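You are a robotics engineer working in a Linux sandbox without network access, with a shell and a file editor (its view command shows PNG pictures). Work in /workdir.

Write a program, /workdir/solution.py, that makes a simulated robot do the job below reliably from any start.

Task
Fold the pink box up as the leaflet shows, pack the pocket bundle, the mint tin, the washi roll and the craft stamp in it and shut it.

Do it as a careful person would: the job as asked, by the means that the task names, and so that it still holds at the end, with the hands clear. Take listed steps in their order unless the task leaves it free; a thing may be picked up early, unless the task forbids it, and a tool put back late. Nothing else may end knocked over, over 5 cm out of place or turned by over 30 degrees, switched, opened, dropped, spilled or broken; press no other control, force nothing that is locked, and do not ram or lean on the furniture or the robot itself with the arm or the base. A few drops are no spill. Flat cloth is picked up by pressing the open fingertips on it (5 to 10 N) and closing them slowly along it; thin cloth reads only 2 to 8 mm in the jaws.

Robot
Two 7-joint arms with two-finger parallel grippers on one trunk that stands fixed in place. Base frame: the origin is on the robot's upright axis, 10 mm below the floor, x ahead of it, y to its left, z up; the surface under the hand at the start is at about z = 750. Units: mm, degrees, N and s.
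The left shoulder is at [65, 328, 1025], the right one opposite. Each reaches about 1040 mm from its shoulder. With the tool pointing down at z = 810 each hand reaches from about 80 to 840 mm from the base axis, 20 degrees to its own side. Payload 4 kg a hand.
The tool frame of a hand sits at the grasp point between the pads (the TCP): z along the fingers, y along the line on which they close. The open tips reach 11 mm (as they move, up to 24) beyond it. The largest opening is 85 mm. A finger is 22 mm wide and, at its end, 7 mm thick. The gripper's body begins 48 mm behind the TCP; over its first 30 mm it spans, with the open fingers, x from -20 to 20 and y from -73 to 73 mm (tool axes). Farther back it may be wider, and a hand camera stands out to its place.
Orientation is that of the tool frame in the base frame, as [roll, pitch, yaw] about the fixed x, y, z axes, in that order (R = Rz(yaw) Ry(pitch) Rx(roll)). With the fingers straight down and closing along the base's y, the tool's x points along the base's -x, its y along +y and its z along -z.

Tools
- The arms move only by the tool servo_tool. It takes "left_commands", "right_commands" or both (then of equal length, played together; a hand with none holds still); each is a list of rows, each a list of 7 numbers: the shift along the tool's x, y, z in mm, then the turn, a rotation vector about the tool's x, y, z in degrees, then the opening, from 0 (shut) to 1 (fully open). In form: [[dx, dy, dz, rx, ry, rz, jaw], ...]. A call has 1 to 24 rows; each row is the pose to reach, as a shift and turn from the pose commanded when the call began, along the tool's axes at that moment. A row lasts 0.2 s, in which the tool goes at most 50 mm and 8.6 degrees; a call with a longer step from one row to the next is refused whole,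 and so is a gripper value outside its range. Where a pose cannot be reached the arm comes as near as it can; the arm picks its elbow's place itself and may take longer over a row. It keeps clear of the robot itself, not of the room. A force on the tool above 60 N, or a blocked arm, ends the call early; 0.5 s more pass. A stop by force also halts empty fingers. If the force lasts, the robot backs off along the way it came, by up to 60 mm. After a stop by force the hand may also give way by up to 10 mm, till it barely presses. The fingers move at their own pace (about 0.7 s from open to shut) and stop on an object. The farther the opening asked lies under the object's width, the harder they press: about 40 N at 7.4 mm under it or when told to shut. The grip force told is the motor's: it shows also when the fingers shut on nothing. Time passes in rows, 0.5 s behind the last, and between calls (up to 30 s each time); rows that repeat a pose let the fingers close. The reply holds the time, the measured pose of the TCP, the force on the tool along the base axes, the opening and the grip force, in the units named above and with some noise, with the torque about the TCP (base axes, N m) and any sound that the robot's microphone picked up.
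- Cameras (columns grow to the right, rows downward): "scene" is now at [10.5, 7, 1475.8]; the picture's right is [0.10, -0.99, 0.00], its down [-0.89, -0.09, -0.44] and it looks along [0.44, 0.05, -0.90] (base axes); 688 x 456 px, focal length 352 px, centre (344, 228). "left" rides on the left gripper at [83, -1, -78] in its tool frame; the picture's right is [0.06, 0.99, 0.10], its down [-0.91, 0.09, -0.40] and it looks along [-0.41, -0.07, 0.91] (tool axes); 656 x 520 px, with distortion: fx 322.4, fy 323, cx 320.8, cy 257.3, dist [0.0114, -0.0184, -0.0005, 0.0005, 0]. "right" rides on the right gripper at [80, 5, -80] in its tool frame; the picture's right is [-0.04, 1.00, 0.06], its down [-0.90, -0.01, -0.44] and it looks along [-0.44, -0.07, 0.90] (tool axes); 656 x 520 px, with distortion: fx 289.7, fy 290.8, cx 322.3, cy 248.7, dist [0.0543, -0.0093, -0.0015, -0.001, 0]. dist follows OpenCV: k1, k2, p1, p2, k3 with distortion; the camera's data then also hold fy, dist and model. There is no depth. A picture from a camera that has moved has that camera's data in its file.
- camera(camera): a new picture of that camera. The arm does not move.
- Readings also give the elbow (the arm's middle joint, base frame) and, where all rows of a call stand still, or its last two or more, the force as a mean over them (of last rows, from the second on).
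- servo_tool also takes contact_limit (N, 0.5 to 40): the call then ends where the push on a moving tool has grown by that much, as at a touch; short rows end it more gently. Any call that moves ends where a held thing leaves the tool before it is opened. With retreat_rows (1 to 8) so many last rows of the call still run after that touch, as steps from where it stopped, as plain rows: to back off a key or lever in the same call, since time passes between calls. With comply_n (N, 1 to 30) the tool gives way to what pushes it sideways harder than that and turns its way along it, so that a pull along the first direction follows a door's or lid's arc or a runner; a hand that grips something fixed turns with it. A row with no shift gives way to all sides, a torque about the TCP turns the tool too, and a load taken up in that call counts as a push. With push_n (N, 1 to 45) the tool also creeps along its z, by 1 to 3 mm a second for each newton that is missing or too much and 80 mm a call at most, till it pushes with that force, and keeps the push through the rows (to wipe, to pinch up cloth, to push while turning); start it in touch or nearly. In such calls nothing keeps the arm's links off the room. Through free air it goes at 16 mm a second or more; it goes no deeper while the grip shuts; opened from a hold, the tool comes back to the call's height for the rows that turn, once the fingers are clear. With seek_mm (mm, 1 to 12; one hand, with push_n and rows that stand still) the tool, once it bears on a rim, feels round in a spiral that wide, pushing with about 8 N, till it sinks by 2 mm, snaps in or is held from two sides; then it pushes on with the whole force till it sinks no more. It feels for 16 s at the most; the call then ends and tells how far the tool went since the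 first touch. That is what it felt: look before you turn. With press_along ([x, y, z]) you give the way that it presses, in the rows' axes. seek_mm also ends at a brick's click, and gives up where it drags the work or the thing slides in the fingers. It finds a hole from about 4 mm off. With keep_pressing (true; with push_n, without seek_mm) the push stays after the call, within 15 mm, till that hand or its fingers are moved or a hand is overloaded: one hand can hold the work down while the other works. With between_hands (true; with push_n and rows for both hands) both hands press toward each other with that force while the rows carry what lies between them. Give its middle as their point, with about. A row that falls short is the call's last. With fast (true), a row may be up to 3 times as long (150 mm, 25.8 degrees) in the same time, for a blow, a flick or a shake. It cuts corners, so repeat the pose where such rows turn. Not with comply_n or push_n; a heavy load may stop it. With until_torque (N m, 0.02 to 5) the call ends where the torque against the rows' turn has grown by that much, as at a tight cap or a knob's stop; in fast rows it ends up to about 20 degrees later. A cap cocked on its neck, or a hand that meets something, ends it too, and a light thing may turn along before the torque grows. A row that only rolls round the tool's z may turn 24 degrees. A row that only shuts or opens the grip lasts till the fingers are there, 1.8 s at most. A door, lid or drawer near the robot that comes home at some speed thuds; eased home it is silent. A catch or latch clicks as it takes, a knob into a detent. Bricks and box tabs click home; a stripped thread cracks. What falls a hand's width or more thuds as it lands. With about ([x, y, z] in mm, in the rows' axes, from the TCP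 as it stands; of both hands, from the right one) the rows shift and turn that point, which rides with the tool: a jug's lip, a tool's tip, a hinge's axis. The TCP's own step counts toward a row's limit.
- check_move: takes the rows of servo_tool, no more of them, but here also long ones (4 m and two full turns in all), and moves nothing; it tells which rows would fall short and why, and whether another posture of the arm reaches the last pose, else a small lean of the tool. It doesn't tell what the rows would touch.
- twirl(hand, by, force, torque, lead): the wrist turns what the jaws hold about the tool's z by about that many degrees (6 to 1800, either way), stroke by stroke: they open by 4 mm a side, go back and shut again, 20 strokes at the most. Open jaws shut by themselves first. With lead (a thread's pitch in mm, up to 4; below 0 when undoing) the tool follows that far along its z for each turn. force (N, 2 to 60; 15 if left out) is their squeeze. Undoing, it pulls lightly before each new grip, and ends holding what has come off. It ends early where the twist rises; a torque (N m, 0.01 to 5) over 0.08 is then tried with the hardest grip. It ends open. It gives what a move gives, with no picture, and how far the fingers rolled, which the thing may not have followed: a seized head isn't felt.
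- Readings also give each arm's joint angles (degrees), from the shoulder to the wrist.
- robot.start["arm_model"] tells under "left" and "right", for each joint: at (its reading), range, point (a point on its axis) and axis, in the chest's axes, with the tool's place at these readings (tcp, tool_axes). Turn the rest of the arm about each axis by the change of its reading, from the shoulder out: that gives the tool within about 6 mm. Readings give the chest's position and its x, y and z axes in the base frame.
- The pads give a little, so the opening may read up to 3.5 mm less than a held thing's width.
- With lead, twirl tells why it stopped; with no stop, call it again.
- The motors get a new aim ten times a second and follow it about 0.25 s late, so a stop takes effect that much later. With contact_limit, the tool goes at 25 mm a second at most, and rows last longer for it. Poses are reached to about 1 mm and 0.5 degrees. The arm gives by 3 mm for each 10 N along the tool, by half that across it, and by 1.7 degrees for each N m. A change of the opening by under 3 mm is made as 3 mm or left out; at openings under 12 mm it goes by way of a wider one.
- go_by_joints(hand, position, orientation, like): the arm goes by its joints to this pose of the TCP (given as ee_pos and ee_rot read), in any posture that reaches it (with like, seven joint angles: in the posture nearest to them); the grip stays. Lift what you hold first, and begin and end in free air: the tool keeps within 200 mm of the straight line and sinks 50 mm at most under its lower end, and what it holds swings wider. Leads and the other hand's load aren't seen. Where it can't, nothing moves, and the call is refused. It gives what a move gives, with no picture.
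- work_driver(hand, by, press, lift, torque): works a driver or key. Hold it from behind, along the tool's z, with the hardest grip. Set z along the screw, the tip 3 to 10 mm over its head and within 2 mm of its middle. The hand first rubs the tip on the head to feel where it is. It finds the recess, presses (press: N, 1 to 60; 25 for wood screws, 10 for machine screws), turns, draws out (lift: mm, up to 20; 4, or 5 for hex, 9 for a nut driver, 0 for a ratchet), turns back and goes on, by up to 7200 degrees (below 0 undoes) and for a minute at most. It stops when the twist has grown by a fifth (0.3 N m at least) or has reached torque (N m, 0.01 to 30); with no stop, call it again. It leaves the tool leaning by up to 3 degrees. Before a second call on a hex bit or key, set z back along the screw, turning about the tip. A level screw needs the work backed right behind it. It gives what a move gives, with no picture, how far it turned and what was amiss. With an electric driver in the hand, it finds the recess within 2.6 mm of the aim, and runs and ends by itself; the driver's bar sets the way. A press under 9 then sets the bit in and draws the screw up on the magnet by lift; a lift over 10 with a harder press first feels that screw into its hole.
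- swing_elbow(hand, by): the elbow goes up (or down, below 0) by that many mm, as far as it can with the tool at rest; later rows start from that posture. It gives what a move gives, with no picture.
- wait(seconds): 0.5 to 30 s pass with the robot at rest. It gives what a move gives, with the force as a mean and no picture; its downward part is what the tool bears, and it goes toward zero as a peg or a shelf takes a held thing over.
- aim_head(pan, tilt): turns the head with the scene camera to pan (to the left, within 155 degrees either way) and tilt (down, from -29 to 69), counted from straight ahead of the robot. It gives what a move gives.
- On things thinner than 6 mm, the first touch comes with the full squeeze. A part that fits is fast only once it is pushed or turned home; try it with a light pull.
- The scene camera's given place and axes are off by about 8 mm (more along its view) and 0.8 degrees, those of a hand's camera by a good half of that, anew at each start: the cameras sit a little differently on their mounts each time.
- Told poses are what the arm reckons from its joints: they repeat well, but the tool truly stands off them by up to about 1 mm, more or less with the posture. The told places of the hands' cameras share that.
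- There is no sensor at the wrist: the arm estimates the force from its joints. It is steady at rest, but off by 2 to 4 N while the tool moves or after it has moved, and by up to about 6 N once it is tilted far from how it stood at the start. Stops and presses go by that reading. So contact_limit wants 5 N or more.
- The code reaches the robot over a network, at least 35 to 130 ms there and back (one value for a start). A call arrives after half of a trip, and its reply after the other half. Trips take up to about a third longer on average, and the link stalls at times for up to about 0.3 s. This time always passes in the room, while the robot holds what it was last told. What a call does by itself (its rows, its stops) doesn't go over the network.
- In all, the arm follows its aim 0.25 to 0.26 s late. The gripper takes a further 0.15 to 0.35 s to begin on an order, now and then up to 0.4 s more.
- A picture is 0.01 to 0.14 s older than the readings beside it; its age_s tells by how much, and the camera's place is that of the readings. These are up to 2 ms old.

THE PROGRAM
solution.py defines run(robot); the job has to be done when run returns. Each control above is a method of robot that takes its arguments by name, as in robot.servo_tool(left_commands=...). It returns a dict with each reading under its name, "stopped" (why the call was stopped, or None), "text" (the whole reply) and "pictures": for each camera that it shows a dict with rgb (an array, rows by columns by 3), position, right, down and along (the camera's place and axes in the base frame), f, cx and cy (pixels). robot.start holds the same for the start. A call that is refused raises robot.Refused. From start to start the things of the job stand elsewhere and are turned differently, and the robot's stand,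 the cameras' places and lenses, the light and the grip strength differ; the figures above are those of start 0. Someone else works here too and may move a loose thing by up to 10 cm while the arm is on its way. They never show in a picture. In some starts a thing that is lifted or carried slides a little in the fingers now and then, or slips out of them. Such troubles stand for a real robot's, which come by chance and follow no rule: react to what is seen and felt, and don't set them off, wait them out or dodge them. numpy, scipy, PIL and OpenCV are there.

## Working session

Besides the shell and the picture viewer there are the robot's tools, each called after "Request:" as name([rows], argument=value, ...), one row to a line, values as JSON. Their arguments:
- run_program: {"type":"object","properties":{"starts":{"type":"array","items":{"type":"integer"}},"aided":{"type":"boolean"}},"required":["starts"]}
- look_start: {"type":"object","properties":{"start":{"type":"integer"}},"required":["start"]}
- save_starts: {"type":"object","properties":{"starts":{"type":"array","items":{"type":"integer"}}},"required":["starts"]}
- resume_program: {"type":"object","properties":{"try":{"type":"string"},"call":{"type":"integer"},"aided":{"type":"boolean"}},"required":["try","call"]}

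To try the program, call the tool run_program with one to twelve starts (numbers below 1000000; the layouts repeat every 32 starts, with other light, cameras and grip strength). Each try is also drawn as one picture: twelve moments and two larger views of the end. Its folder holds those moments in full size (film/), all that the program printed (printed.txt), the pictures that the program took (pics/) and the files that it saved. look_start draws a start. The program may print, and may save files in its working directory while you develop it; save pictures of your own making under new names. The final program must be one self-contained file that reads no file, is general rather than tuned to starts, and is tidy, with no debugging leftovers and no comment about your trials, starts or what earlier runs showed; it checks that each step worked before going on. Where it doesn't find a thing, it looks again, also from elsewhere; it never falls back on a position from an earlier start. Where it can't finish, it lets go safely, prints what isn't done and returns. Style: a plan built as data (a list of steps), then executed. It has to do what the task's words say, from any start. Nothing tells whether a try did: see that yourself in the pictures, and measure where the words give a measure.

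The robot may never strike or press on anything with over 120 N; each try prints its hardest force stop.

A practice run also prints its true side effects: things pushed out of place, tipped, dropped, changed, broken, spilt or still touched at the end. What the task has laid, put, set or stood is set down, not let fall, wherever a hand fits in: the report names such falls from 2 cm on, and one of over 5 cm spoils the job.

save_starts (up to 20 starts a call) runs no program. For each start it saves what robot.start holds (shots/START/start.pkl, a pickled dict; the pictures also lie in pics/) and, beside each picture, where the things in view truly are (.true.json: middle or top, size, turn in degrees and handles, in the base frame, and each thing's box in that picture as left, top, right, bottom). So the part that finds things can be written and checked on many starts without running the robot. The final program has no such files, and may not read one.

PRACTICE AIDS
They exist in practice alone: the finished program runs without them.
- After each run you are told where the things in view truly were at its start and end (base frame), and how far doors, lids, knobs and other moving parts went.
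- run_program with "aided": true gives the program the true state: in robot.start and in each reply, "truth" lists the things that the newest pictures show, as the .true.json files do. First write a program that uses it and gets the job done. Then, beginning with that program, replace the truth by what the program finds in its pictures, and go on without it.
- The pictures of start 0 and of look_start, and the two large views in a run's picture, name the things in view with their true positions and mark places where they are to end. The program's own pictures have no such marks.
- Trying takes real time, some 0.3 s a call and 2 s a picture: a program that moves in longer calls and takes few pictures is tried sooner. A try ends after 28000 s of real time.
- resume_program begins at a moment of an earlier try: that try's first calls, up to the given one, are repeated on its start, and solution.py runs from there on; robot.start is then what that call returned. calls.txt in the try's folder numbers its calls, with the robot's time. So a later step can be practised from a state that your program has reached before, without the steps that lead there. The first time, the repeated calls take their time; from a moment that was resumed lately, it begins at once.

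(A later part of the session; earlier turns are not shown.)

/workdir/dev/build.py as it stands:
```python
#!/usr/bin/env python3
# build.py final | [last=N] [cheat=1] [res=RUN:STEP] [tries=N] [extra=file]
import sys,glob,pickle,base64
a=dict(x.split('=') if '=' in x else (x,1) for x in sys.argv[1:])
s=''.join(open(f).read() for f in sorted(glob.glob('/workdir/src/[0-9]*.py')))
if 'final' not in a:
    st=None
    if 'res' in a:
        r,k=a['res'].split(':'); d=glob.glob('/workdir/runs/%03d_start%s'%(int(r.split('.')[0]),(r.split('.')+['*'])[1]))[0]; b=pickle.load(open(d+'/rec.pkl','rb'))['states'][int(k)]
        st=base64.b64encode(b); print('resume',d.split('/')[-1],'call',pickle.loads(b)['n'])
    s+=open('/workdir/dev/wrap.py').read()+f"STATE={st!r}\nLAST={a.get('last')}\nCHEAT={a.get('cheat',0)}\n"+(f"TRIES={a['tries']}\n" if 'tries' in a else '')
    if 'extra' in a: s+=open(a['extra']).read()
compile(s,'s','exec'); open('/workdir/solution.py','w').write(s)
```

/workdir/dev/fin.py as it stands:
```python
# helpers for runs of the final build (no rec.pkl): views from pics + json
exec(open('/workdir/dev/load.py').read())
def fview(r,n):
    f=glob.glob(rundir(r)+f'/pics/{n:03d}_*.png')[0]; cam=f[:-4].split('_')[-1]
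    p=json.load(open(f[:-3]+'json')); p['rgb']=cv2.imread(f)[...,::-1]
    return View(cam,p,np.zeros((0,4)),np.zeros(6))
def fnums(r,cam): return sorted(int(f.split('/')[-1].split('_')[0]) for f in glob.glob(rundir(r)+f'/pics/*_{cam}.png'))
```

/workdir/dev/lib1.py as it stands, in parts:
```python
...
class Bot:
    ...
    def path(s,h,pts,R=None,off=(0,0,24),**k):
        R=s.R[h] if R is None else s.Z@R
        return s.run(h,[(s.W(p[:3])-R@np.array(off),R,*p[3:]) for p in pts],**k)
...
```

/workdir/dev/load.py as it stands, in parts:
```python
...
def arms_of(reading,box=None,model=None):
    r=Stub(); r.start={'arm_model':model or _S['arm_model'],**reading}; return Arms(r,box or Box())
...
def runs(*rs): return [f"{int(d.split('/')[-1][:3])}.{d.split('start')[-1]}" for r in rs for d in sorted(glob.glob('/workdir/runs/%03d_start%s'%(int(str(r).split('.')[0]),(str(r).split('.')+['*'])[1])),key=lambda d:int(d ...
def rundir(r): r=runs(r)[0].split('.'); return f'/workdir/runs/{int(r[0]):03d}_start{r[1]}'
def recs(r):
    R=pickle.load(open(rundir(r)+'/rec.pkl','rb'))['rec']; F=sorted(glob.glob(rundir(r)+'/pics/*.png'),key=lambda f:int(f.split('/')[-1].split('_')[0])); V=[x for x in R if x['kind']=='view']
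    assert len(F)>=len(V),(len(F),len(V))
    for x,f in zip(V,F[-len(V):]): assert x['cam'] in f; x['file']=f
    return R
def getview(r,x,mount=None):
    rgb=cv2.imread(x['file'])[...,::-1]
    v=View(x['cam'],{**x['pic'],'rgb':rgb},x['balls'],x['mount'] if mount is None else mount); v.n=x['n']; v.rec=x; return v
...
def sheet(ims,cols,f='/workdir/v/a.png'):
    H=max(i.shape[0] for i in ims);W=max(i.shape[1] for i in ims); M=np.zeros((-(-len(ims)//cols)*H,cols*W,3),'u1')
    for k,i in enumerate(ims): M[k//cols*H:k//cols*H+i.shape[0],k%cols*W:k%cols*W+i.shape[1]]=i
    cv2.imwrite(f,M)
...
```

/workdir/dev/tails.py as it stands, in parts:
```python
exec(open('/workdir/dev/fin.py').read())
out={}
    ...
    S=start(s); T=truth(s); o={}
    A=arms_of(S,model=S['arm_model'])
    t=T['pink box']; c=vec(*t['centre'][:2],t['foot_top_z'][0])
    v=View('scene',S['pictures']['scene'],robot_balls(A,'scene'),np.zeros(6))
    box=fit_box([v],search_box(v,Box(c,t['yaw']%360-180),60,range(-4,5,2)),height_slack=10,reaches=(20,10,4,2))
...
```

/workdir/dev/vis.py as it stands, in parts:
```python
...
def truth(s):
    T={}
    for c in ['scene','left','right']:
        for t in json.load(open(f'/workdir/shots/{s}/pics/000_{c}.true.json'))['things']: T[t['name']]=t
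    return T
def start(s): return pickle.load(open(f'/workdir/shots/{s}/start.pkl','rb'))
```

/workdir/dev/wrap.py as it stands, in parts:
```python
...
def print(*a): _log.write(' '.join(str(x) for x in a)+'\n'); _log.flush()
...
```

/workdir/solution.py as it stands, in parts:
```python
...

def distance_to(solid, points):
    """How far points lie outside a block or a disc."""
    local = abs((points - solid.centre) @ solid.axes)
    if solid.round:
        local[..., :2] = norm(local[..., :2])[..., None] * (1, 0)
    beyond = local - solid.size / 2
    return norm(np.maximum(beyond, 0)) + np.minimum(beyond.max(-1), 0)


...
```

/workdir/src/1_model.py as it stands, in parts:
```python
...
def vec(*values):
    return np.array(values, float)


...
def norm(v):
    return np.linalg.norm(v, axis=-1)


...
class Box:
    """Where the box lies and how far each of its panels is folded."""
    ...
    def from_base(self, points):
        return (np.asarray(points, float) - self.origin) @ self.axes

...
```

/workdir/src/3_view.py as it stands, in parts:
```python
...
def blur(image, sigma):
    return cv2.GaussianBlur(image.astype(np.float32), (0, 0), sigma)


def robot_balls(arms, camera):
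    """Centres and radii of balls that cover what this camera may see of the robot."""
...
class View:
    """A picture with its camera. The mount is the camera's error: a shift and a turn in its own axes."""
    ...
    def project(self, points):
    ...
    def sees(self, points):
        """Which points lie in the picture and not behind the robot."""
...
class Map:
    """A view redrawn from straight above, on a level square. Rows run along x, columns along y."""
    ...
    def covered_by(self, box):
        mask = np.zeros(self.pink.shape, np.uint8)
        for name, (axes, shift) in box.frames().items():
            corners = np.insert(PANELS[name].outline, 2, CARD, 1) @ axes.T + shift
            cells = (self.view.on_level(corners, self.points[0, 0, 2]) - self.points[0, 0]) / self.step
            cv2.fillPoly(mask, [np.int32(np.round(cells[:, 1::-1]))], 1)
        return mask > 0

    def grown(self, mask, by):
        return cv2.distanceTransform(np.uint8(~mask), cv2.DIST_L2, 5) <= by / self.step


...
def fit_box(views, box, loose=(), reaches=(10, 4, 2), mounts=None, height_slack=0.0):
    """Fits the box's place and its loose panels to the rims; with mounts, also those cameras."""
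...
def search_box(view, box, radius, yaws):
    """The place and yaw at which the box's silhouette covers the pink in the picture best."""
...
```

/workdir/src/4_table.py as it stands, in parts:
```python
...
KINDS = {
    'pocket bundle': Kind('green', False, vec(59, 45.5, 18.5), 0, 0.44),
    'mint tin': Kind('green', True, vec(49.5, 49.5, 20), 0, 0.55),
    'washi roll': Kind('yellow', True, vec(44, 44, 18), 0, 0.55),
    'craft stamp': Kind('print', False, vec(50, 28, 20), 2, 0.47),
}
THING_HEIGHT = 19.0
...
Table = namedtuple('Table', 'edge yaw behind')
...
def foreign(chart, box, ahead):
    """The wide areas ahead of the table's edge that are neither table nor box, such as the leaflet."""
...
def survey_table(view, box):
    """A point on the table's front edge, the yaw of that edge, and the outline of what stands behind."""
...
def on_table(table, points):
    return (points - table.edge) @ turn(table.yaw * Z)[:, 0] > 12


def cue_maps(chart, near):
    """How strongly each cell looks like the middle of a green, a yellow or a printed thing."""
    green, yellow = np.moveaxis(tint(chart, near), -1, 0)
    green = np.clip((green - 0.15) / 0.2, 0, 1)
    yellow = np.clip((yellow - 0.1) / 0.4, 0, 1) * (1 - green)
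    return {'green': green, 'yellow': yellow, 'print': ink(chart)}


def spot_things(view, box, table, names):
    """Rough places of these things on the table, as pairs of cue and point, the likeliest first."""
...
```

```bash
cd /workdir && cat > /tmp/a.py <<'E'
exec(open('/workdir/dev/fin.py').read())
E={k:[] for k in KINDS}; ims=[]
for s in range(1000,1160):
    S=start(s); T=truth(s); o={}
    A=arms_of(S,model=S['arm_model'])
    t=T['pink box']; c=vec(*t['centre'][:2],t['foot_top_z'][0]); tbx=Box(c,t['yaw']%360-180)
    v=View('scene',S['pictures']['scene'],robot_balls(A,'scene'),np.zeros(6))
    if not all(k in T and v.sees(vec(*T[k]['centre'])+np.array([[0,0,0],[55,0,0],[-55,0,0],[0,55,0],[0,-55,0]])).all() for k in KINDS): continue
    box=fit_box([v],search_box(v,tbx,60,range(-4,5,2)),height_slack=10,reaches=(20,10,4,2))
    tb=survey_table(v,box); sp=spot_things(v,box,tb,list(KINDS)); bad=False
    for k in KINDS:
        e=min((box.from_base(p)-tbx.from_base(T[k]['centre']) for _,p in sp),key=norm)[:2]; E[k].append(e)
        if norm(e)>30: bad=True; print(s,k,e)
    if bad:
        im=v.picture['rgb'][...,::-1].copy()
        for _,p in sp: cv2.circle(im,tuple(np.int32(v.project(p))),12,(255,0,0))
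        x,y=np.int32(v.project(np.mean([T[k]['centre'] for k in KINDS],0)))
        im=cv2.resize(im[max(0,y-80):y+80,max(0,x-100):x+100],None,fx=2,fy=2); cv2.putText(im,str(s),(5,20),0,.6,(0,255,255),2); ims.append(im)
for k,e in E.items(): e=np.array(e); print(k,len(e),np.median(e,0),np.percentile(norm(e),(50,90,98)))
sheet(ims[:16],4)
E
timeout 570 python3 /tmp/a.py
```

```text
1035 craft stamp [-72.    6.6]
1044 craft stamp [  -4.8 -103.1]
1048 craft stamp [ -7.7 102.7]
1059 craft stamp [102.6   1.6]
1075 craft stamp [-65.5  -5.6]
1085 craft stamp [-72.4  21.1]
1111 craft stamp [106.8  54.9]
1118 craft stamp [48.3 63.7]
1122 craft stamp [ 34.7 -86.1]
1125 craft stamp [ 93.8 -36.3]
1129 craft stamp [-77.1 -52.9]
1134 craft stamp [ 85.5 -93.5]
1139 craft stamp [-66.5  -6.3]
pocket bundle 154 [5.2 8. ] [13.2 16.1 19.8]
mint tin 154 [6.7 1.7] [ 8.1 13.8 15.5]
washi roll 154 [-13.1  -5. ] [15.9 20.5 21.8]
craft stamp 154 [-9.7 -3.7] [ 20.2  28.3 102.9]
```

View /workdir/v/a.png

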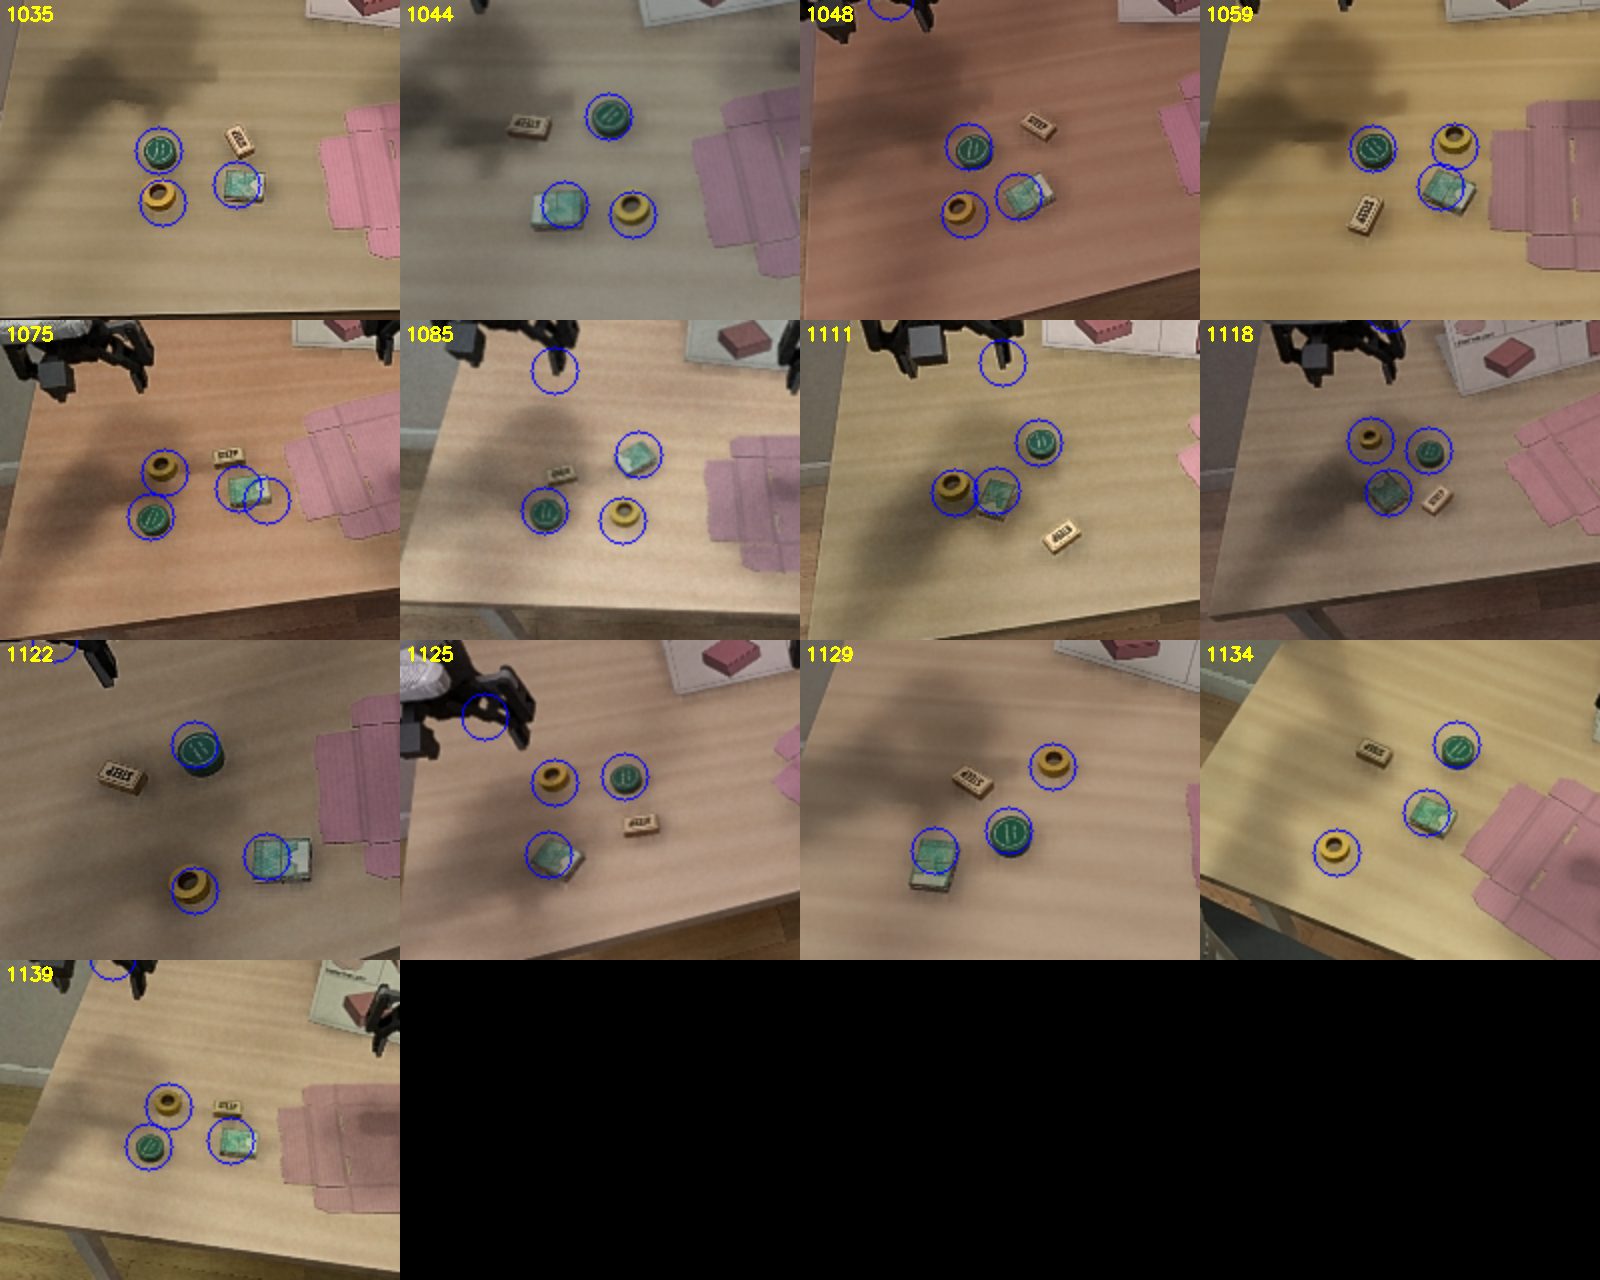

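```bash
cd /workdir && cat > dev/mkspots.py <<'E'
exec(open('/workdir/dev/fin.py').read())
D=[]; seen=set()
for r in runs(*range(40,77))[::-1]:
    s=int(r.split('.')[1])
    if s in seen or not os.path.exists(rundir(r)+'/rec.pkl'): continue
    try: R=recs(r); ST=pickle.load(open(rundir(r)+'/rec.pkl','rb'))['states']
    except Exception as e: continue
    if 0 not in ST: continue
    V={x['n']:x for x in R if x['kind']=='view'}
    L=[x for x in R if x['kind']=='look' and len(x['views'])==1 and 'after' in x]
    if not L: continue
    seen.add(s); T=truth(1024+s%32)
    if any(k not in T for k in KINDS): T={**truth(s%32),**T}
    for i,x in enumerate(L):
        if i and not x['mounts']['left'].any(): continue
        w=V[x['views'][0]]
        if len(w.get('unpacked',KINDS))<4: break
        t=T['pink box']; off=(x['after']['origin']-vec(*t['centre'][:2],t['foot_top_z'][0])) if i==0 else 0
        D.append(dict(r=r,i=i,w={k:w[k] for k in('file','cam','pic','balls','mount','n')},box=x['after'],T={k:dict(T[k],centre=vec(*T[k]['centre'])+off) for k in KINDS}))
        if x['after']['angles']['back wall']>30: break
print(len(seen),len(D)); pickle.dump(D,open('dev/spots.pkl','wb'))
E
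python3 dev/mkspots.py; cat > dev/tspots.py <<'E'
exec(open('/workdir/dev/fin.py').read())
if len(sys.argv)>1: exec(open(sys.argv[1]).read())
D=pickle.load(open('dev/spots.pkl','rb'))
E={k:[] for k in KINDS}; ims=[]; bads=[]
for d in D:
    v=getview(d['r'],d['w']); box=Box(**d['box']); T=d['T']
    if 'table' not in d: t=survey_table(v,box); d['table']=(t.edge,t.yaw,None)
    sp=spot_things(v,box,Table(*d['table']),list(KINDS)); bad=False
    for k in KINDS:
        e=min([(p-T[k]['centre'])[:2] for c,p in sp if c==KINDS[k].cue]+[vec(999,0)],key=norm); E[k].append(e)
        if norm(e)>30: bad=True; bads.append(f"{d['r']}/{d['i']}:{k.split()[1]}")
    if bad:
        im=v.picture['rgb'][...,::-1].copy()
        for _,p in sp: cv2.circle(im,tuple(np.int32(v.project(p))),12,(255,0,0))
        im=im[100:380,40:460].copy(); cv2.putText(im,bads[-1],(5,20),0,.6,(0,255,255),2); ims.append(im)
pickle.dump(D,open('dev/spots.pkl','wb'))
print(len(bads),*bads[:60])
for k,e in E.items(): e=np.array(e); print(k,len(e),np.median(e,0),np.percentile(norm(e),(50,90,98)))
if ims: sheet(ims[::-(-len(ims)//16)],4)
E
timeout 500 python3 dev/tspots.py
```

```text
71 435
16 76.167/5:stamp 74.183/5:stamp 72.151/4:stamp 71.138/4:stamp 71.138/5:stamp 71.135/3:stamp 71.135/5:stamp 69.7/3:stamp 69.7/4:stamp 62.23/3:stamp 62.23/5:stamp 62.23/6:stamp 61.19/4:bundle 61.19/5:bundle 61.19/6:bundle 61.19/7:bundle
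pocket bundle 435 [6.4 8.5] [14.  18.4 21.4]
mint tin 435 [7.7 2.6] [ 8.6 15.7 18.5]
washi roll 435 [-13.  -5.] [14.5 19.9 21.9]
craft stamp 435 [-12.4  -0.6] [20.7 25.1 96.7]
```

View /workdir/v/a.png

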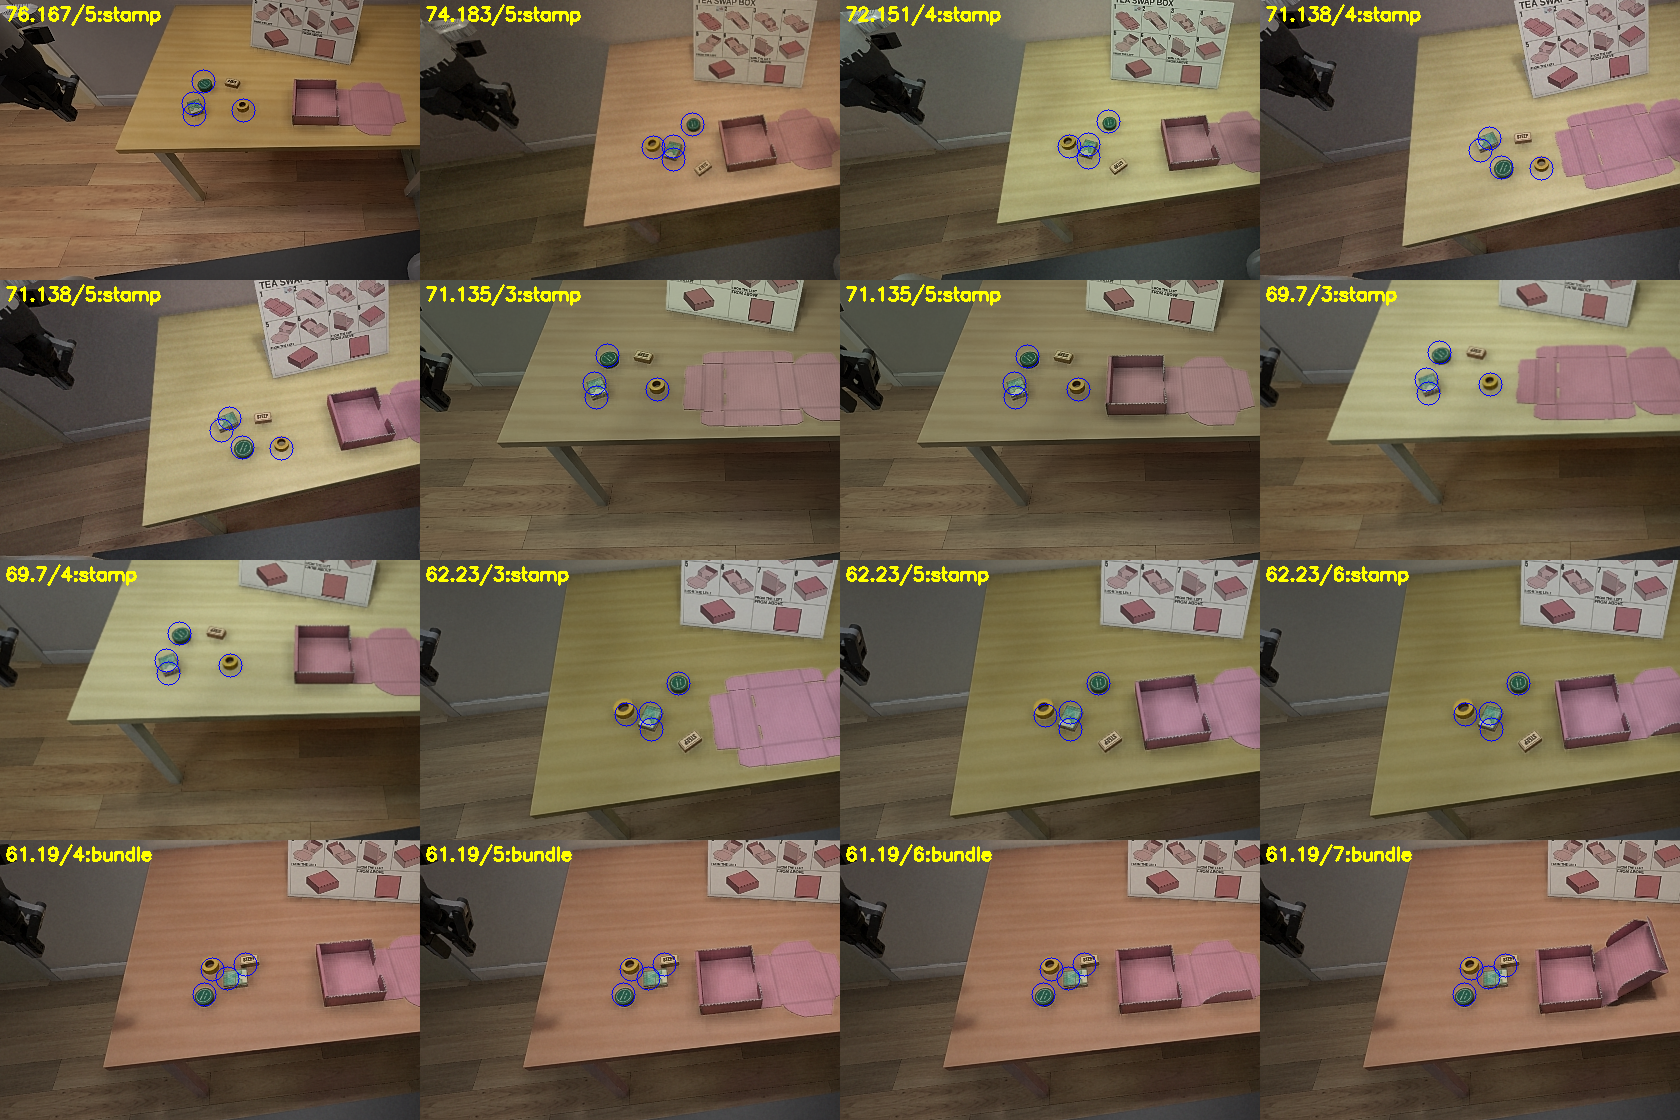

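```bash
cd /workdir && cat > dev/exp_spots.py <<'E'
def spot_things(view, box, table, names):
    """Rough places of these things on the table, as pairs of cue and point, the likeliest first."""
    chart = Map(view, box.origin + vec(0, 200, THING_HEIGHT / 2), 550, 2.5)
    card = chart.covered_by(box)
    ahead = on_table(table, chart.points)
    free = ahead & ~chart.grown(card, 7) & ~chart.grown(foreign(chart, box, ahead) | ~chart.seen, 12)
    cues = cue_maps(chart, chart.grown(card, 90) & ~card)
    cues['print'] *= box.from_base(chart.points)[..., 1] > -60        # the lid's shadow looks like print
    edges = np.clip(norm(np.dstack(np.gradient(chart.colour, axis=(0, 1)))) / 0.06 - 0.6, 0.001, 1)
    spots = []
    for cue in (kind.cue for name, kind in KINDS.items() if name in names):
        blob = blur(cues[cue] * free, 13 / chart.step)
        (xx, xy), (_, yy) = (np.gradient(part) for part in np.gradient(blob))
        roundness = -(xx + yy) - np.hypot(xx - yy, 2 * xy)
        cell = np.unravel_index(np.argmax(roundness * free), blob.shape)
        if blob[cell] > 0.08:
            middle = chart.points[cell]
            for _ in range(4):
                near = free & (norm(chart.points - middle) < 38)
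                middle = np.average(chart.points[near], 0, edges[near])
            spots.append((cue, middle))
            free &= norm(chart.points - middle) > 42
    return spots
E
timeout 560 python3 dev/tspots.py dev/exp_spots.py
```

```text
4 61.19/4:bundle 61.19/5:bundle 61.19/6:bundle 61.19/7:bundle
pocket bundle 435 [-1.6  0.3] [ 4.6  7.8 12.5]
mint tin 435 [1.8 0.1] [2.3 4.8 8.4]
washi roll 435 [-0.9 -0.8] [2.2 4.7 7. ]
craft stamp 435 [-2.8 -1.5] [3.5 6.3 8.8]
```

```bash
cd /workdir && python3 - <<'E'
import glob,re
f=[f for f in glob.glob('/workdir/src/[0-9]*.py') if 'def spot_things' in open(f).read()][0]
s=open(f).read()
a=s.index('def spot_things'); b=s.index('\n\ndef distance_to')
s=s[:a]+open('dev/exp_spots.py').read()+s[b:]
open(f,'w').write(s)
E
timeout 570 python3 /tmp/a.py; python3 dev/build.py final; python3 dev/lint.py; diff solution.py dev/solution_077.py; python3 dev/build.py
```

```text
1035 craft stamp [-77.3  -2.2]
1044 craft stamp [  -6.9 -103.2]
1048 craft stamp [-18.1  97.8]
1059 craft stamp [100.1   2.2]
1085 craft stamp [-77.7  17.1]
1089 craft stamp [-16.7 -68.5]
1111 craft stamp [96.5 61.8]
1118 craft stamp [43.3 69.3]
1122 craft stamp [ 21.1 -91.8]
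1125 craft stamp [ 89.4 -36.1]
1129 craft stamp [-86.  -55.6]
1134 craft stamp [ 76.3 -99.2]
1139 craft stamp [-76.5 -14.7]
pocket bundle 154 [-1.4 -0.5] [ 4.3  8.9 12.5]
mint tin 154 [ 1.2 -0.5] [2.5 5.2 6.9]
washi roll 154 [-1.1 -1.4] [3.2 5.9 7.5]
craft stamp 154 [-3.  -2.2] [  4.6  13.5 102.2]
attrs never read set()
1766 lines '  carry_out(Job(robot), PLAN)\n'
673d672
<     edges = np.clip(norm(np.dstack(np.gradient(chart.colour, axis=(0, 1)))) / 0.06 - 0.6, 0.001, 1)
681,686c680,681
<             middle = chart.points[cell]
<             for _ in range(4):
<                 near = free & (norm(chart.points - middle) < 38)
<                 middle = np.average(chart.points[near], 0, edges[near])
<             spots.append((cue, middle))
<             free &= norm(chart.points - middle) > 42
---
>             spots.append((cue, chart.points[cell]))
>             free &= norm(chart.points - chart.points[cell]) > 42
1092c1087
<     """Lowers the shut fingers on flat card and so learns the height of the table and of the head's camera."""
---
>     """Lowers the shut fingers on flat card and so learns the table's height."""
1094,1095c1089,1090
<     arms.hop(hand, (x, y, 36))
<     if not arms.go(hand, (x, y, -60), stride=3, contact_limit=7):
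---
>     arms.hop(hand, (x, y, 28))
>     if not arms.go(hand, (x, y, -30), stride=3, contact_limit=7):
1100,1102c1095
<             higher = (arms.tip(hand)[2] - CARD) * Z
<             job.box.origin += higher
<             job.mounts['scene'][:3] += higher @ job.views[0].axes
---
>             job.box.origin[2] += arms.tip(hand)[2] - CARD
1111c1104
<         goal, good = work_place(job, side, 0, 230, -90, 150, 212)
---
>         goal, good = work_place(job, side, 0, 210, -90, 150, 212)
1116c1109
<         grips = {'left': (vec(-30, 148, CARD), down(0, -10, 18)),
---
>         grips = {'left': (vec(-30, 155, CARD), down(0, -10, 18)),
```

```bash
cd /workdir && cat > /tmp/b.py <<'E'
exec(open('/workdir/dev/fin.py').read())
ims=[]
for s in (1035,1044,1048,1059,1085,1089,1111,1118,1122,1125,1129,1134):
    S=start(s); T=truth(s); o={}
    A=arms_of(S,model=S['arm_model'])
    t=T['pink box']; c=vec(*t['centre'][:2],t['foot_top_z'][0]); tbx=Box(c,t['yaw']%360-180)
    v=View('scene',S['pictures']['scene'],robot_balls(A,'scene'),np.zeros(6))
    box=fit_box([v],search_box(v,tbx,60,range(-4,5,2)),height_slack=10,reaches=(20,10,4,2))
    tb=survey_table(v,box); sp=spot_things(v,box,tb,list(KINDS)); bad=False
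    im=v.picture['rgb'][...,::-1].copy()
    for _,p in sp: cv2.circle(im,tuple(np.int32(v.project(p))),12,(255,0,0),2)
    im=im[:300,100:520].copy(); cv2.putText(im,str(s),(5,20),0,.6,(0,255,255),2); ims.append(im)
sheet(ims[:16],4)
E
python3 /tmp/b.py
```

```text
(no output)
```

View /workdir/v/a.png

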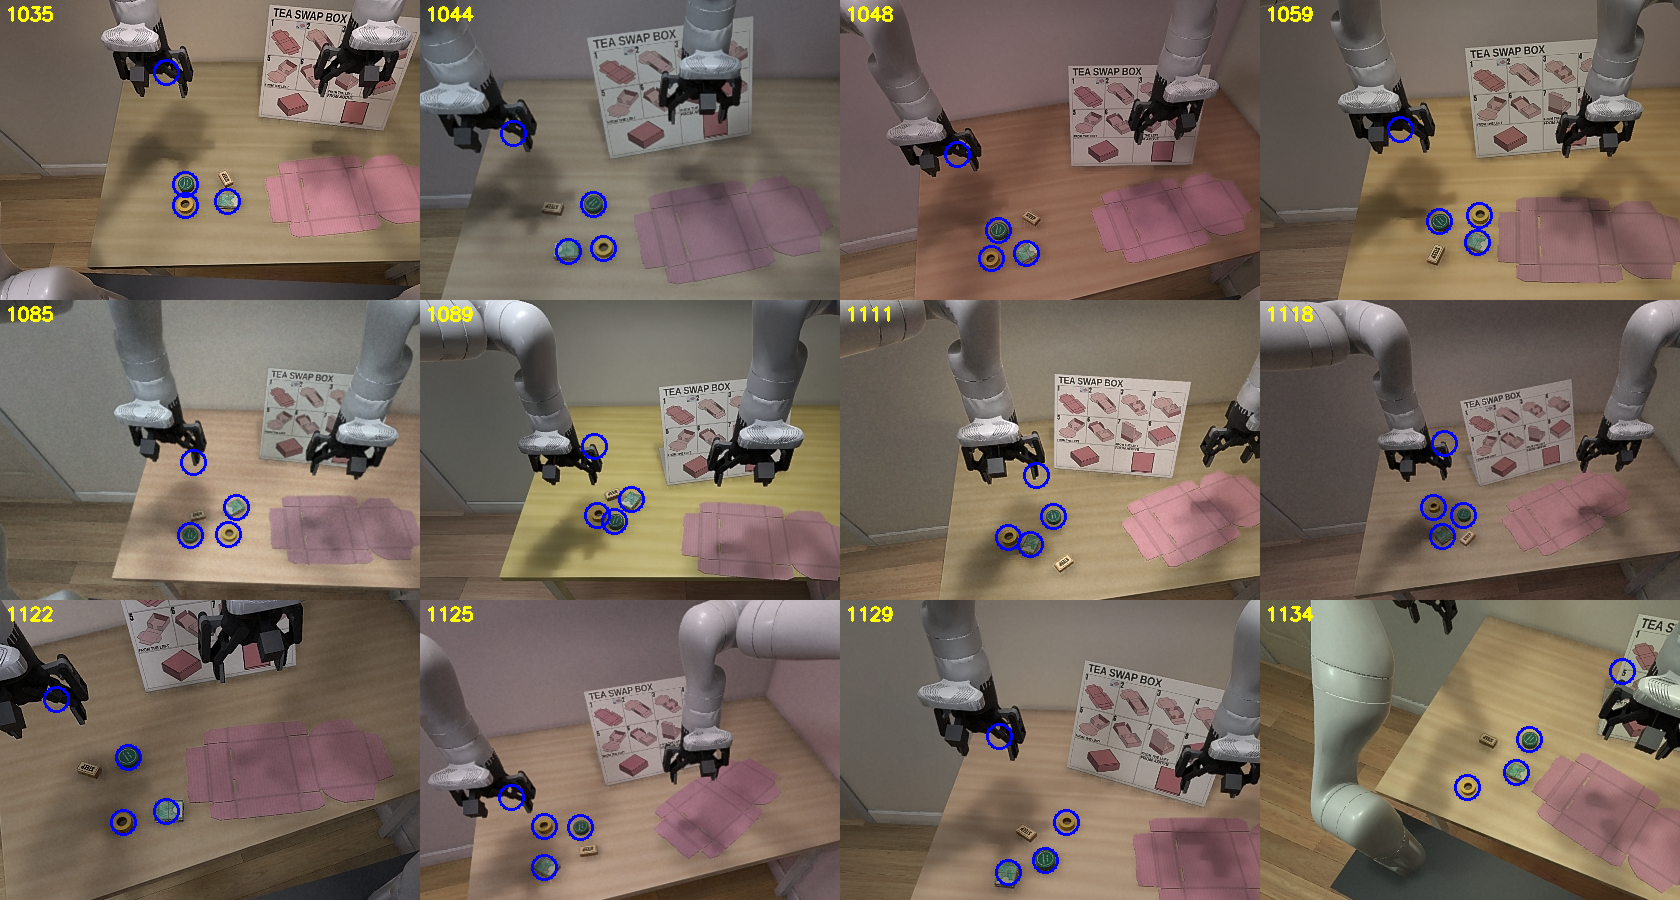

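Request:
run_program(starts=[271,1044,1084,1085,1139,1141,1126,1150,1086,1031,1026,1131])

```text
start 271: the program ran to its end; ended at 821 s after 431 calls; force stops 0; side effects: none; picture: runs/086_start271/film.png
truly, at the start (base frame, mm): pink box middle [402.0, -129.0, 733.0], turned -159.0 degrees; pocket bundle middle [386.0, 137.0, 740.0], turned -85.0 degrees; pink box inside top [402.0, -131.0, 735.0], turned -159.0 degrees; mint tin middle [379.0, 240.0, 742.0], turned 20.0 degrees; washi roll middle [456.0, 228.0, 742.0], turned -48.0 degrees; craft stamp middle [459.0, 99.0, 742.0], turned -10.0 degrees; pink box left back ear middle [537.0, -184.0, 733.0], turned to 0.0 degrees (shut 90.0, open 0.0); pink box left side middle [501.0, -91.0, 733.0], turned to -0.0 degrees (shut 90.0, open 0.0); pink box back wall middle [439.0, -224.0, 733.0], turned to -0.0 degrees (shut 90.0, open 0.0); pink box left lid wing middle [564.0, -281.0, 733.0], turned to 0.0 degrees (shut 90.0, open 0.0); pink box lid middle [474.0, -313.0, 733.0], turned to 0.0 degrees (shut 90.0, open 0.0); pink box left front ear middle [463.0, 5.0, 733.0], turned to -0.0 degrees (shut 90.0, open 0.0); pink box right back ear middle [340.0, -262.0, 733.0], turned to 0.0 degrees (shut 90.0, open 0.0); pink box front wall middle [365.0, -35.0, 733.0], turned to -0.0 degrees (shut 90.0, open 0.0); pink box right side middle [303.0, -168.0, 733.0], turned to -0.0 degrees (shut 90.0, open 0.0); leaflet middle [802.0, -96.0, 865.0], turned -79.0 degrees
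truly, at the end (base frame, mm): pink box middle [460.0, -61.0, 733.0], turned -177.0 degrees; pink box inside top [460.0, -63.0, 735.0], turned -177.0 degrees; pink box wall top middle [456.0, 12.0, 782.0], turned to 90.7 degrees (shut 90.0, open 0.0); pink box front wall middle [456.0, 15.0, 758.0], turned to 89.4 degrees (shut 90.0, open 0.0); pink box lid flap middle [456.0, 4.0, 763.0], turned to 87.3 degrees (shut 90.0, open 0.0); pink box inner wall middle [456.0, 8.0, 758.0], turned to 88.5 degrees (shut 90.0, open 0.0); pink box back wall middle [465.0, -139.0, 758.0], turned to 87.4 degrees (shut 90.0, open 0.0); pink box left back ear middle [519.0, -132.0, 758.0], turned to 89.4 degrees (shut 90.0, open 0.0); pink box lid middle [461.0, -68.0, 783.0], turned to 92.3 degrees (shut 90.0, open 0.0); pink box right lid wing middle [384.0, -70.0, 764.0], turned to 90.4 degrees (shut 90.0, open 0.0); pink box right side middle [379.0, -66.0, 758.0], turned to 89.6 degrees (shut 90.0, open 0.0); pink box left lid wing middle [535.0, -61.0, 764.0], turned to 96.6 degrees (shut 90.0, open 0.0); pink box left side middle [542.0, -57.0, 758.0], turned to 89.6 degrees (shut 90.0, open 0.0); leaflet middle [802.0, -96.0, 865.0], turned -79.0 degrees
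truly, parts that move: pink box left back ear turns from 90 (shut) to 0 (open) degrees: 0 at the start, -19.5 to 160 on the way, 89.4 at the end; pink box left side turns from 90 (shut) to 0 (open) degrees: -0 at the start, -0 to 143.1 on the way, 89.6 at the end; pink box back wall turns from 90 (shut) to 0 (open) degrees: -0 at the start, -0.1 to 90.5 on the way, 87.4 at the end; pink box left lid wing turns from 90 (shut) to 0 (open) degrees: 0 at the start, 0 to 167 on the way, 96.6 at the end; pink box lid turns from 90 (shut) to 0 (open) degrees: 0 at the start, -0.5 to 92.5 on the way, 92.3 at the end; pink box left front ear turns from 90 (shut) to 0 (open) degrees: -0 at the start, -19.6 to 158.3 on the way, 89.6 at the end; pink box right back ear turns from 90 (shut) to 0 (open) degrees: 0 at the start, -17.8 to 157.5 on the way, 89.5 at the end; pink box front wall turns from 90 (shut) to 0 (open) degrees: -0 at the start, -0.1 to 91.8 on the way, 89.4 at the end

start 1044: the program ran to its end; ended at 844 s after 452 calls; force stops 0; side effects: none; picture: runs/086_start1044/film.png
truly, at the start (base frame, mm): pink box middle [447.0, -158.0, 732.0], turned -170.0 degrees; pocket bundle middle [391.0, 189.0, 740.0], turned 92.0 degrees; pink box inside top [448.0, -160.0, 733.0], turned -170.0 degrees; mint tin middle [520.0, 134.0, 740.0], turned -40.0 degrees; washi roll middle [393.0, 102.0, 739.0], turned 13.0 degrees; craft stamp middle [511.0, 237.0, 740.0], turned 80.0 degrees; pink box left side middle [552.0, -139.0, 732.0], turned to -0.0 degrees (shut 90.0, open 0.0); pink box left front ear middle [534.0, -38.0, 732.0], turned to -0.0 degrees (shut 90.0, open 0.0); pink box front wall middle [429.0, -58.0, 732.0],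 turned to -0.0 degrees (shut 90.0, open 0.0); pink box wall top middle [425.0, -31.0, 732.0], turned to -0.0 degrees (shut 90.0, open 0.0); pink box left back ear middle [569.0, -238.0, 732.0], turned to 0.0 degrees (shut 90.0, open 0.0); pink box inner wall middle [420.0, -4.0, 732.0], turned to 0.0 degrees (shut 90.0, open 0.0); pink box back wall middle [465.0, -258.0, 732.0], turned to -0.0 degrees (shut 90.0, open 0.0); leaflet middle [813.0, -89.0, 863.0], turned -78.0 degrees; pink box right side middle [343.0, -177.0, 732.0], turned to -0.0 degrees (shut 90.0, open 0.0); pink box right front ear middle [325.0, -76.0, 732.0], turned to -0.0 degrees (shut 90.0, open 0.0)
truly, at the end (base frame, mm): pink box middle [448.0, -55.0, 732.0], turned 179.0 degrees; pink box inside top [448.0, -56.0, 733.0], turned 179.0 degrees; pink box wall top middle [450.0, 19.0, 781.0], turned to 90.6 degrees (shut 90.0, open 0.0); pink box front wall middle [450.0, 22.0, 756.0], turned to 89.4 degrees (shut 90.0, open 0.0); pink box back wall middle [446.0, -132.0, 756.0], turned to 87.5 degrees (shut 90.0, open 0.0); pink box lid flap middle [449.0, 11.0, 760.0], turned to 86.8 degrees (shut 90.0, open 0.0); pink box inner wall middle [449.0, 15.0, 756.0], turned to 88.5 degrees (shut 90.0, open 0.0); pink box left back ear middle [500.0, -129.0, 756.0], turned to 89.4 degrees (shut 90.0, open 0.0); pink box lid middle [448.0, -62.0, 780.0], turned to 92.9 degrees (shut 90.0, open 0.0); pink box right lid wing middle [371.0, -57.0, 761.0], turned to 90.2 degrees (shut 90.0, open 0.0); pink box right side middle [366.0, -53.0, 756.0], turned to 89.7 degrees (shut 90.0, open 0.0); pink box left lid wing middle [522.0, -61.0, 762.0], turned to 96.8 degrees (shut 90.0, open 0.0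); pink box left side middle [529.0, -57.0, 756.0], turned to 89.7 degrees (shut 90.0, open 0.0); leaflet middle [813.0, -89.0, 863.0], turned -78.0 degrees
truly, parts that move: pink box left side turns from 90 (shut) to 0 (open) degrees: -0 at the start, -0 to 144.2 on the way, 89.7 at the end; pink box left front ear turns from 90 (shut) to 0 (open) degrees: -0 at the start, -22.4 to 155.7 on the way, 89.6 at the end; pink box front wall turns from 90 (shut) to 0 (open) degrees: -0 at the start, -0.1 to 91.5 on the way, 89.4 at the end; pink box wall top turns from 90 (shut) to 0 (open) degrees: -0 at the start, -0.1 to 94 on the way, 90.6 at the end; pink box left back ear turns from 90 (shut) to 0 (open) degrees: 0 at the start, -22.3 to 158.8 on the way, 89.4 at the end; pink box inner wall turns from 90 (shut) to 0 (open) degrees: 0 at the start, 0 to 122.9 on the way, 88.5 at the end; pink box back wall turns from 90 (shut) to 0 (open) degrees: -0 at the start, -0.1 to 90.5 on the way, 87.5 at the end; pink box right side turns from 90 (shut) to 0 (open) degrees: -0 at the start, -0 to 143.3 on the way, 89.7 at the end

start 1084: the program ran to its end; ended at 938 s after 474 calls; force stops 0; side effects: none; picture: runs/086_start1084/film.png
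truly, at the start (base frame, mm): pink box middle [444.0, -238.0, 739.0], turned 172.0 degrees; pocket bundle middle [332.0, 21.0, 747.0], turned -80.0 degrees; pink box inside top [443.0, -239.0, 741.0], turned 172.0 degrees; mint tin middle [496.0, 53.0, 748.0], turned -20.0 degrees; washi roll middle [330.0, 184.0, 746.0], turned 4.0 degrees; craft stamp middle [473.0, 130.0, 748.0], turned 65.0 degrees; leaflet middle [717.0, -195.0, 870.0], turned -95.0 degrees; pink box left side middle [549.0, -252.0, 739.0], turned to -0.0 degrees (shut 90.0, open 0.0); pink box left back ear middle [535.0, -352.0, 739.0], turned to 0.0 degrees (shut 90.0, open 0.0); pink box back wall middle [430.0, -338.0, 739.0], turned to -0.0 degrees (shut 90.0, open 0.0); pink box left front ear middle [562.0, -151.0, 739.0], turned to -0.0 degrees (shut 90.0, open 0.0); pink box left lid wing middle [511.0, -449.0, 739.0], turned to 0.0 degrees (shut 90.0, open 0.0); pink box front wall middle [457.0, -137.0, 739.0], turned to -0.0 degrees (shut 90.0, open 0.0); pink box lid middle [417.0, -433.0, 739.0], turned to 0.0 degrees (shut 90.0, open 0.0); pink box wall top middle [461.0, -110.0, 739.0], turned to -0.0 degrees (shut 90.0, open 0.0); pink box inner wall middle [465.0, -83.0, 739.0], turned to 0.0 degrees (shut 90.0, open 0.0)
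truly, at the end (base frame, mm): pink box middle [375.0, -139.0, 739.0], turned -179.0 degrees; pink box inside top [375.0, -141.0, 741.0], turned -179.0 degrees; pink box wall top middle [373.0, -66.0, 788.0], turned to 91.1 degrees (shut 90.0, open 0.0); pink box front wall middle [373.0, -63.0, 764.0], turned to 89.4 degrees (shut 90.0, open 0.0); pink box lid flap middle [373.0, -74.0, 769.0], turned to 87.5 degrees (shut 90.0, open 0.0); pink box back wall middle [377.0, -217.0, 764.0], turned to 87.4 degrees (shut 90.0, open 0.0); pink box inner wall middle [373.0, -70.0, 764.0], turned to 88.1 degrees (shut 90.0, open 0.0); pink box left back ear middle [431.0, -211.0, 764.0], turned to 90.0 degrees (shut 90.0, open 0.0); pink box lid middle [375.0, -146.0, 789.0], turned to 92.1 degrees (shut 90.0, open 0.0); pink box right lid wing middle [301.0, -145.0, 770.0], turned to 98.4 degrees (shut 90.0, open 0.0); pink box right side middle [293.0, -141.0, 764.0], turned to 89.7 degrees (shut 90.0, open 0.0); pink box left lid wing middle [452.0, -141.0, 770.0], turned to 89.5 degrees (shut 90.0, open 0.0); pink box left side middle [457.0, -137.0, 764.0], turned to 89.7 degrees (shut 90.0, open 0.0); leaflet middle [717.0, -195.0, 870.0], turned -95.0 degrees
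truly, parts that move: pink box left side turns from 90 (shut) to 0 (open) degrees: -0 at the start, -0 to 143.7 on the way, 89.7 at the end; pink box left back ear turns from 90 (shut) to 0 (open) degrees: 0 at the start, -21.1 to 159.5 on the way, 90 at the end; pink box back wall turns from 90 (shut) to 0 (open) degrees: -0 at the start, -0.1 to 90.6 on the way, 87.4 at the end; pink box left front ear turns from 90 (shut) to 0 (open) degrees: -0 at the start, -21.2 to 157.9 on the way, 89.6 at the end; pink box left lid wing turns from 90 (shut) to 0 (open) degrees: 0 at the start, 0 to 167.3 on the way, 89.5 at the end; pink box front wall turns from 90 (shut) to 0 (open) degrees: -0 at the start, -0.1 to 91.5 on the way, 89.4 at the end; pink box lid turns from 90 (shut) to 0 (open) degrees: 0 at the start, -0.1 to 92.1 on the way, 92.1 at the end; pink box wall top turns from 90 (shut) to 0 (open) degrees: -0 at the start, -0.3 to 94.4 on the way, 91.1 at the end

start 1085: the program ran to its end; ended at 827 s after 432 calls; force stops 0; side effects: none; picture: runs/086_start1085/film.png
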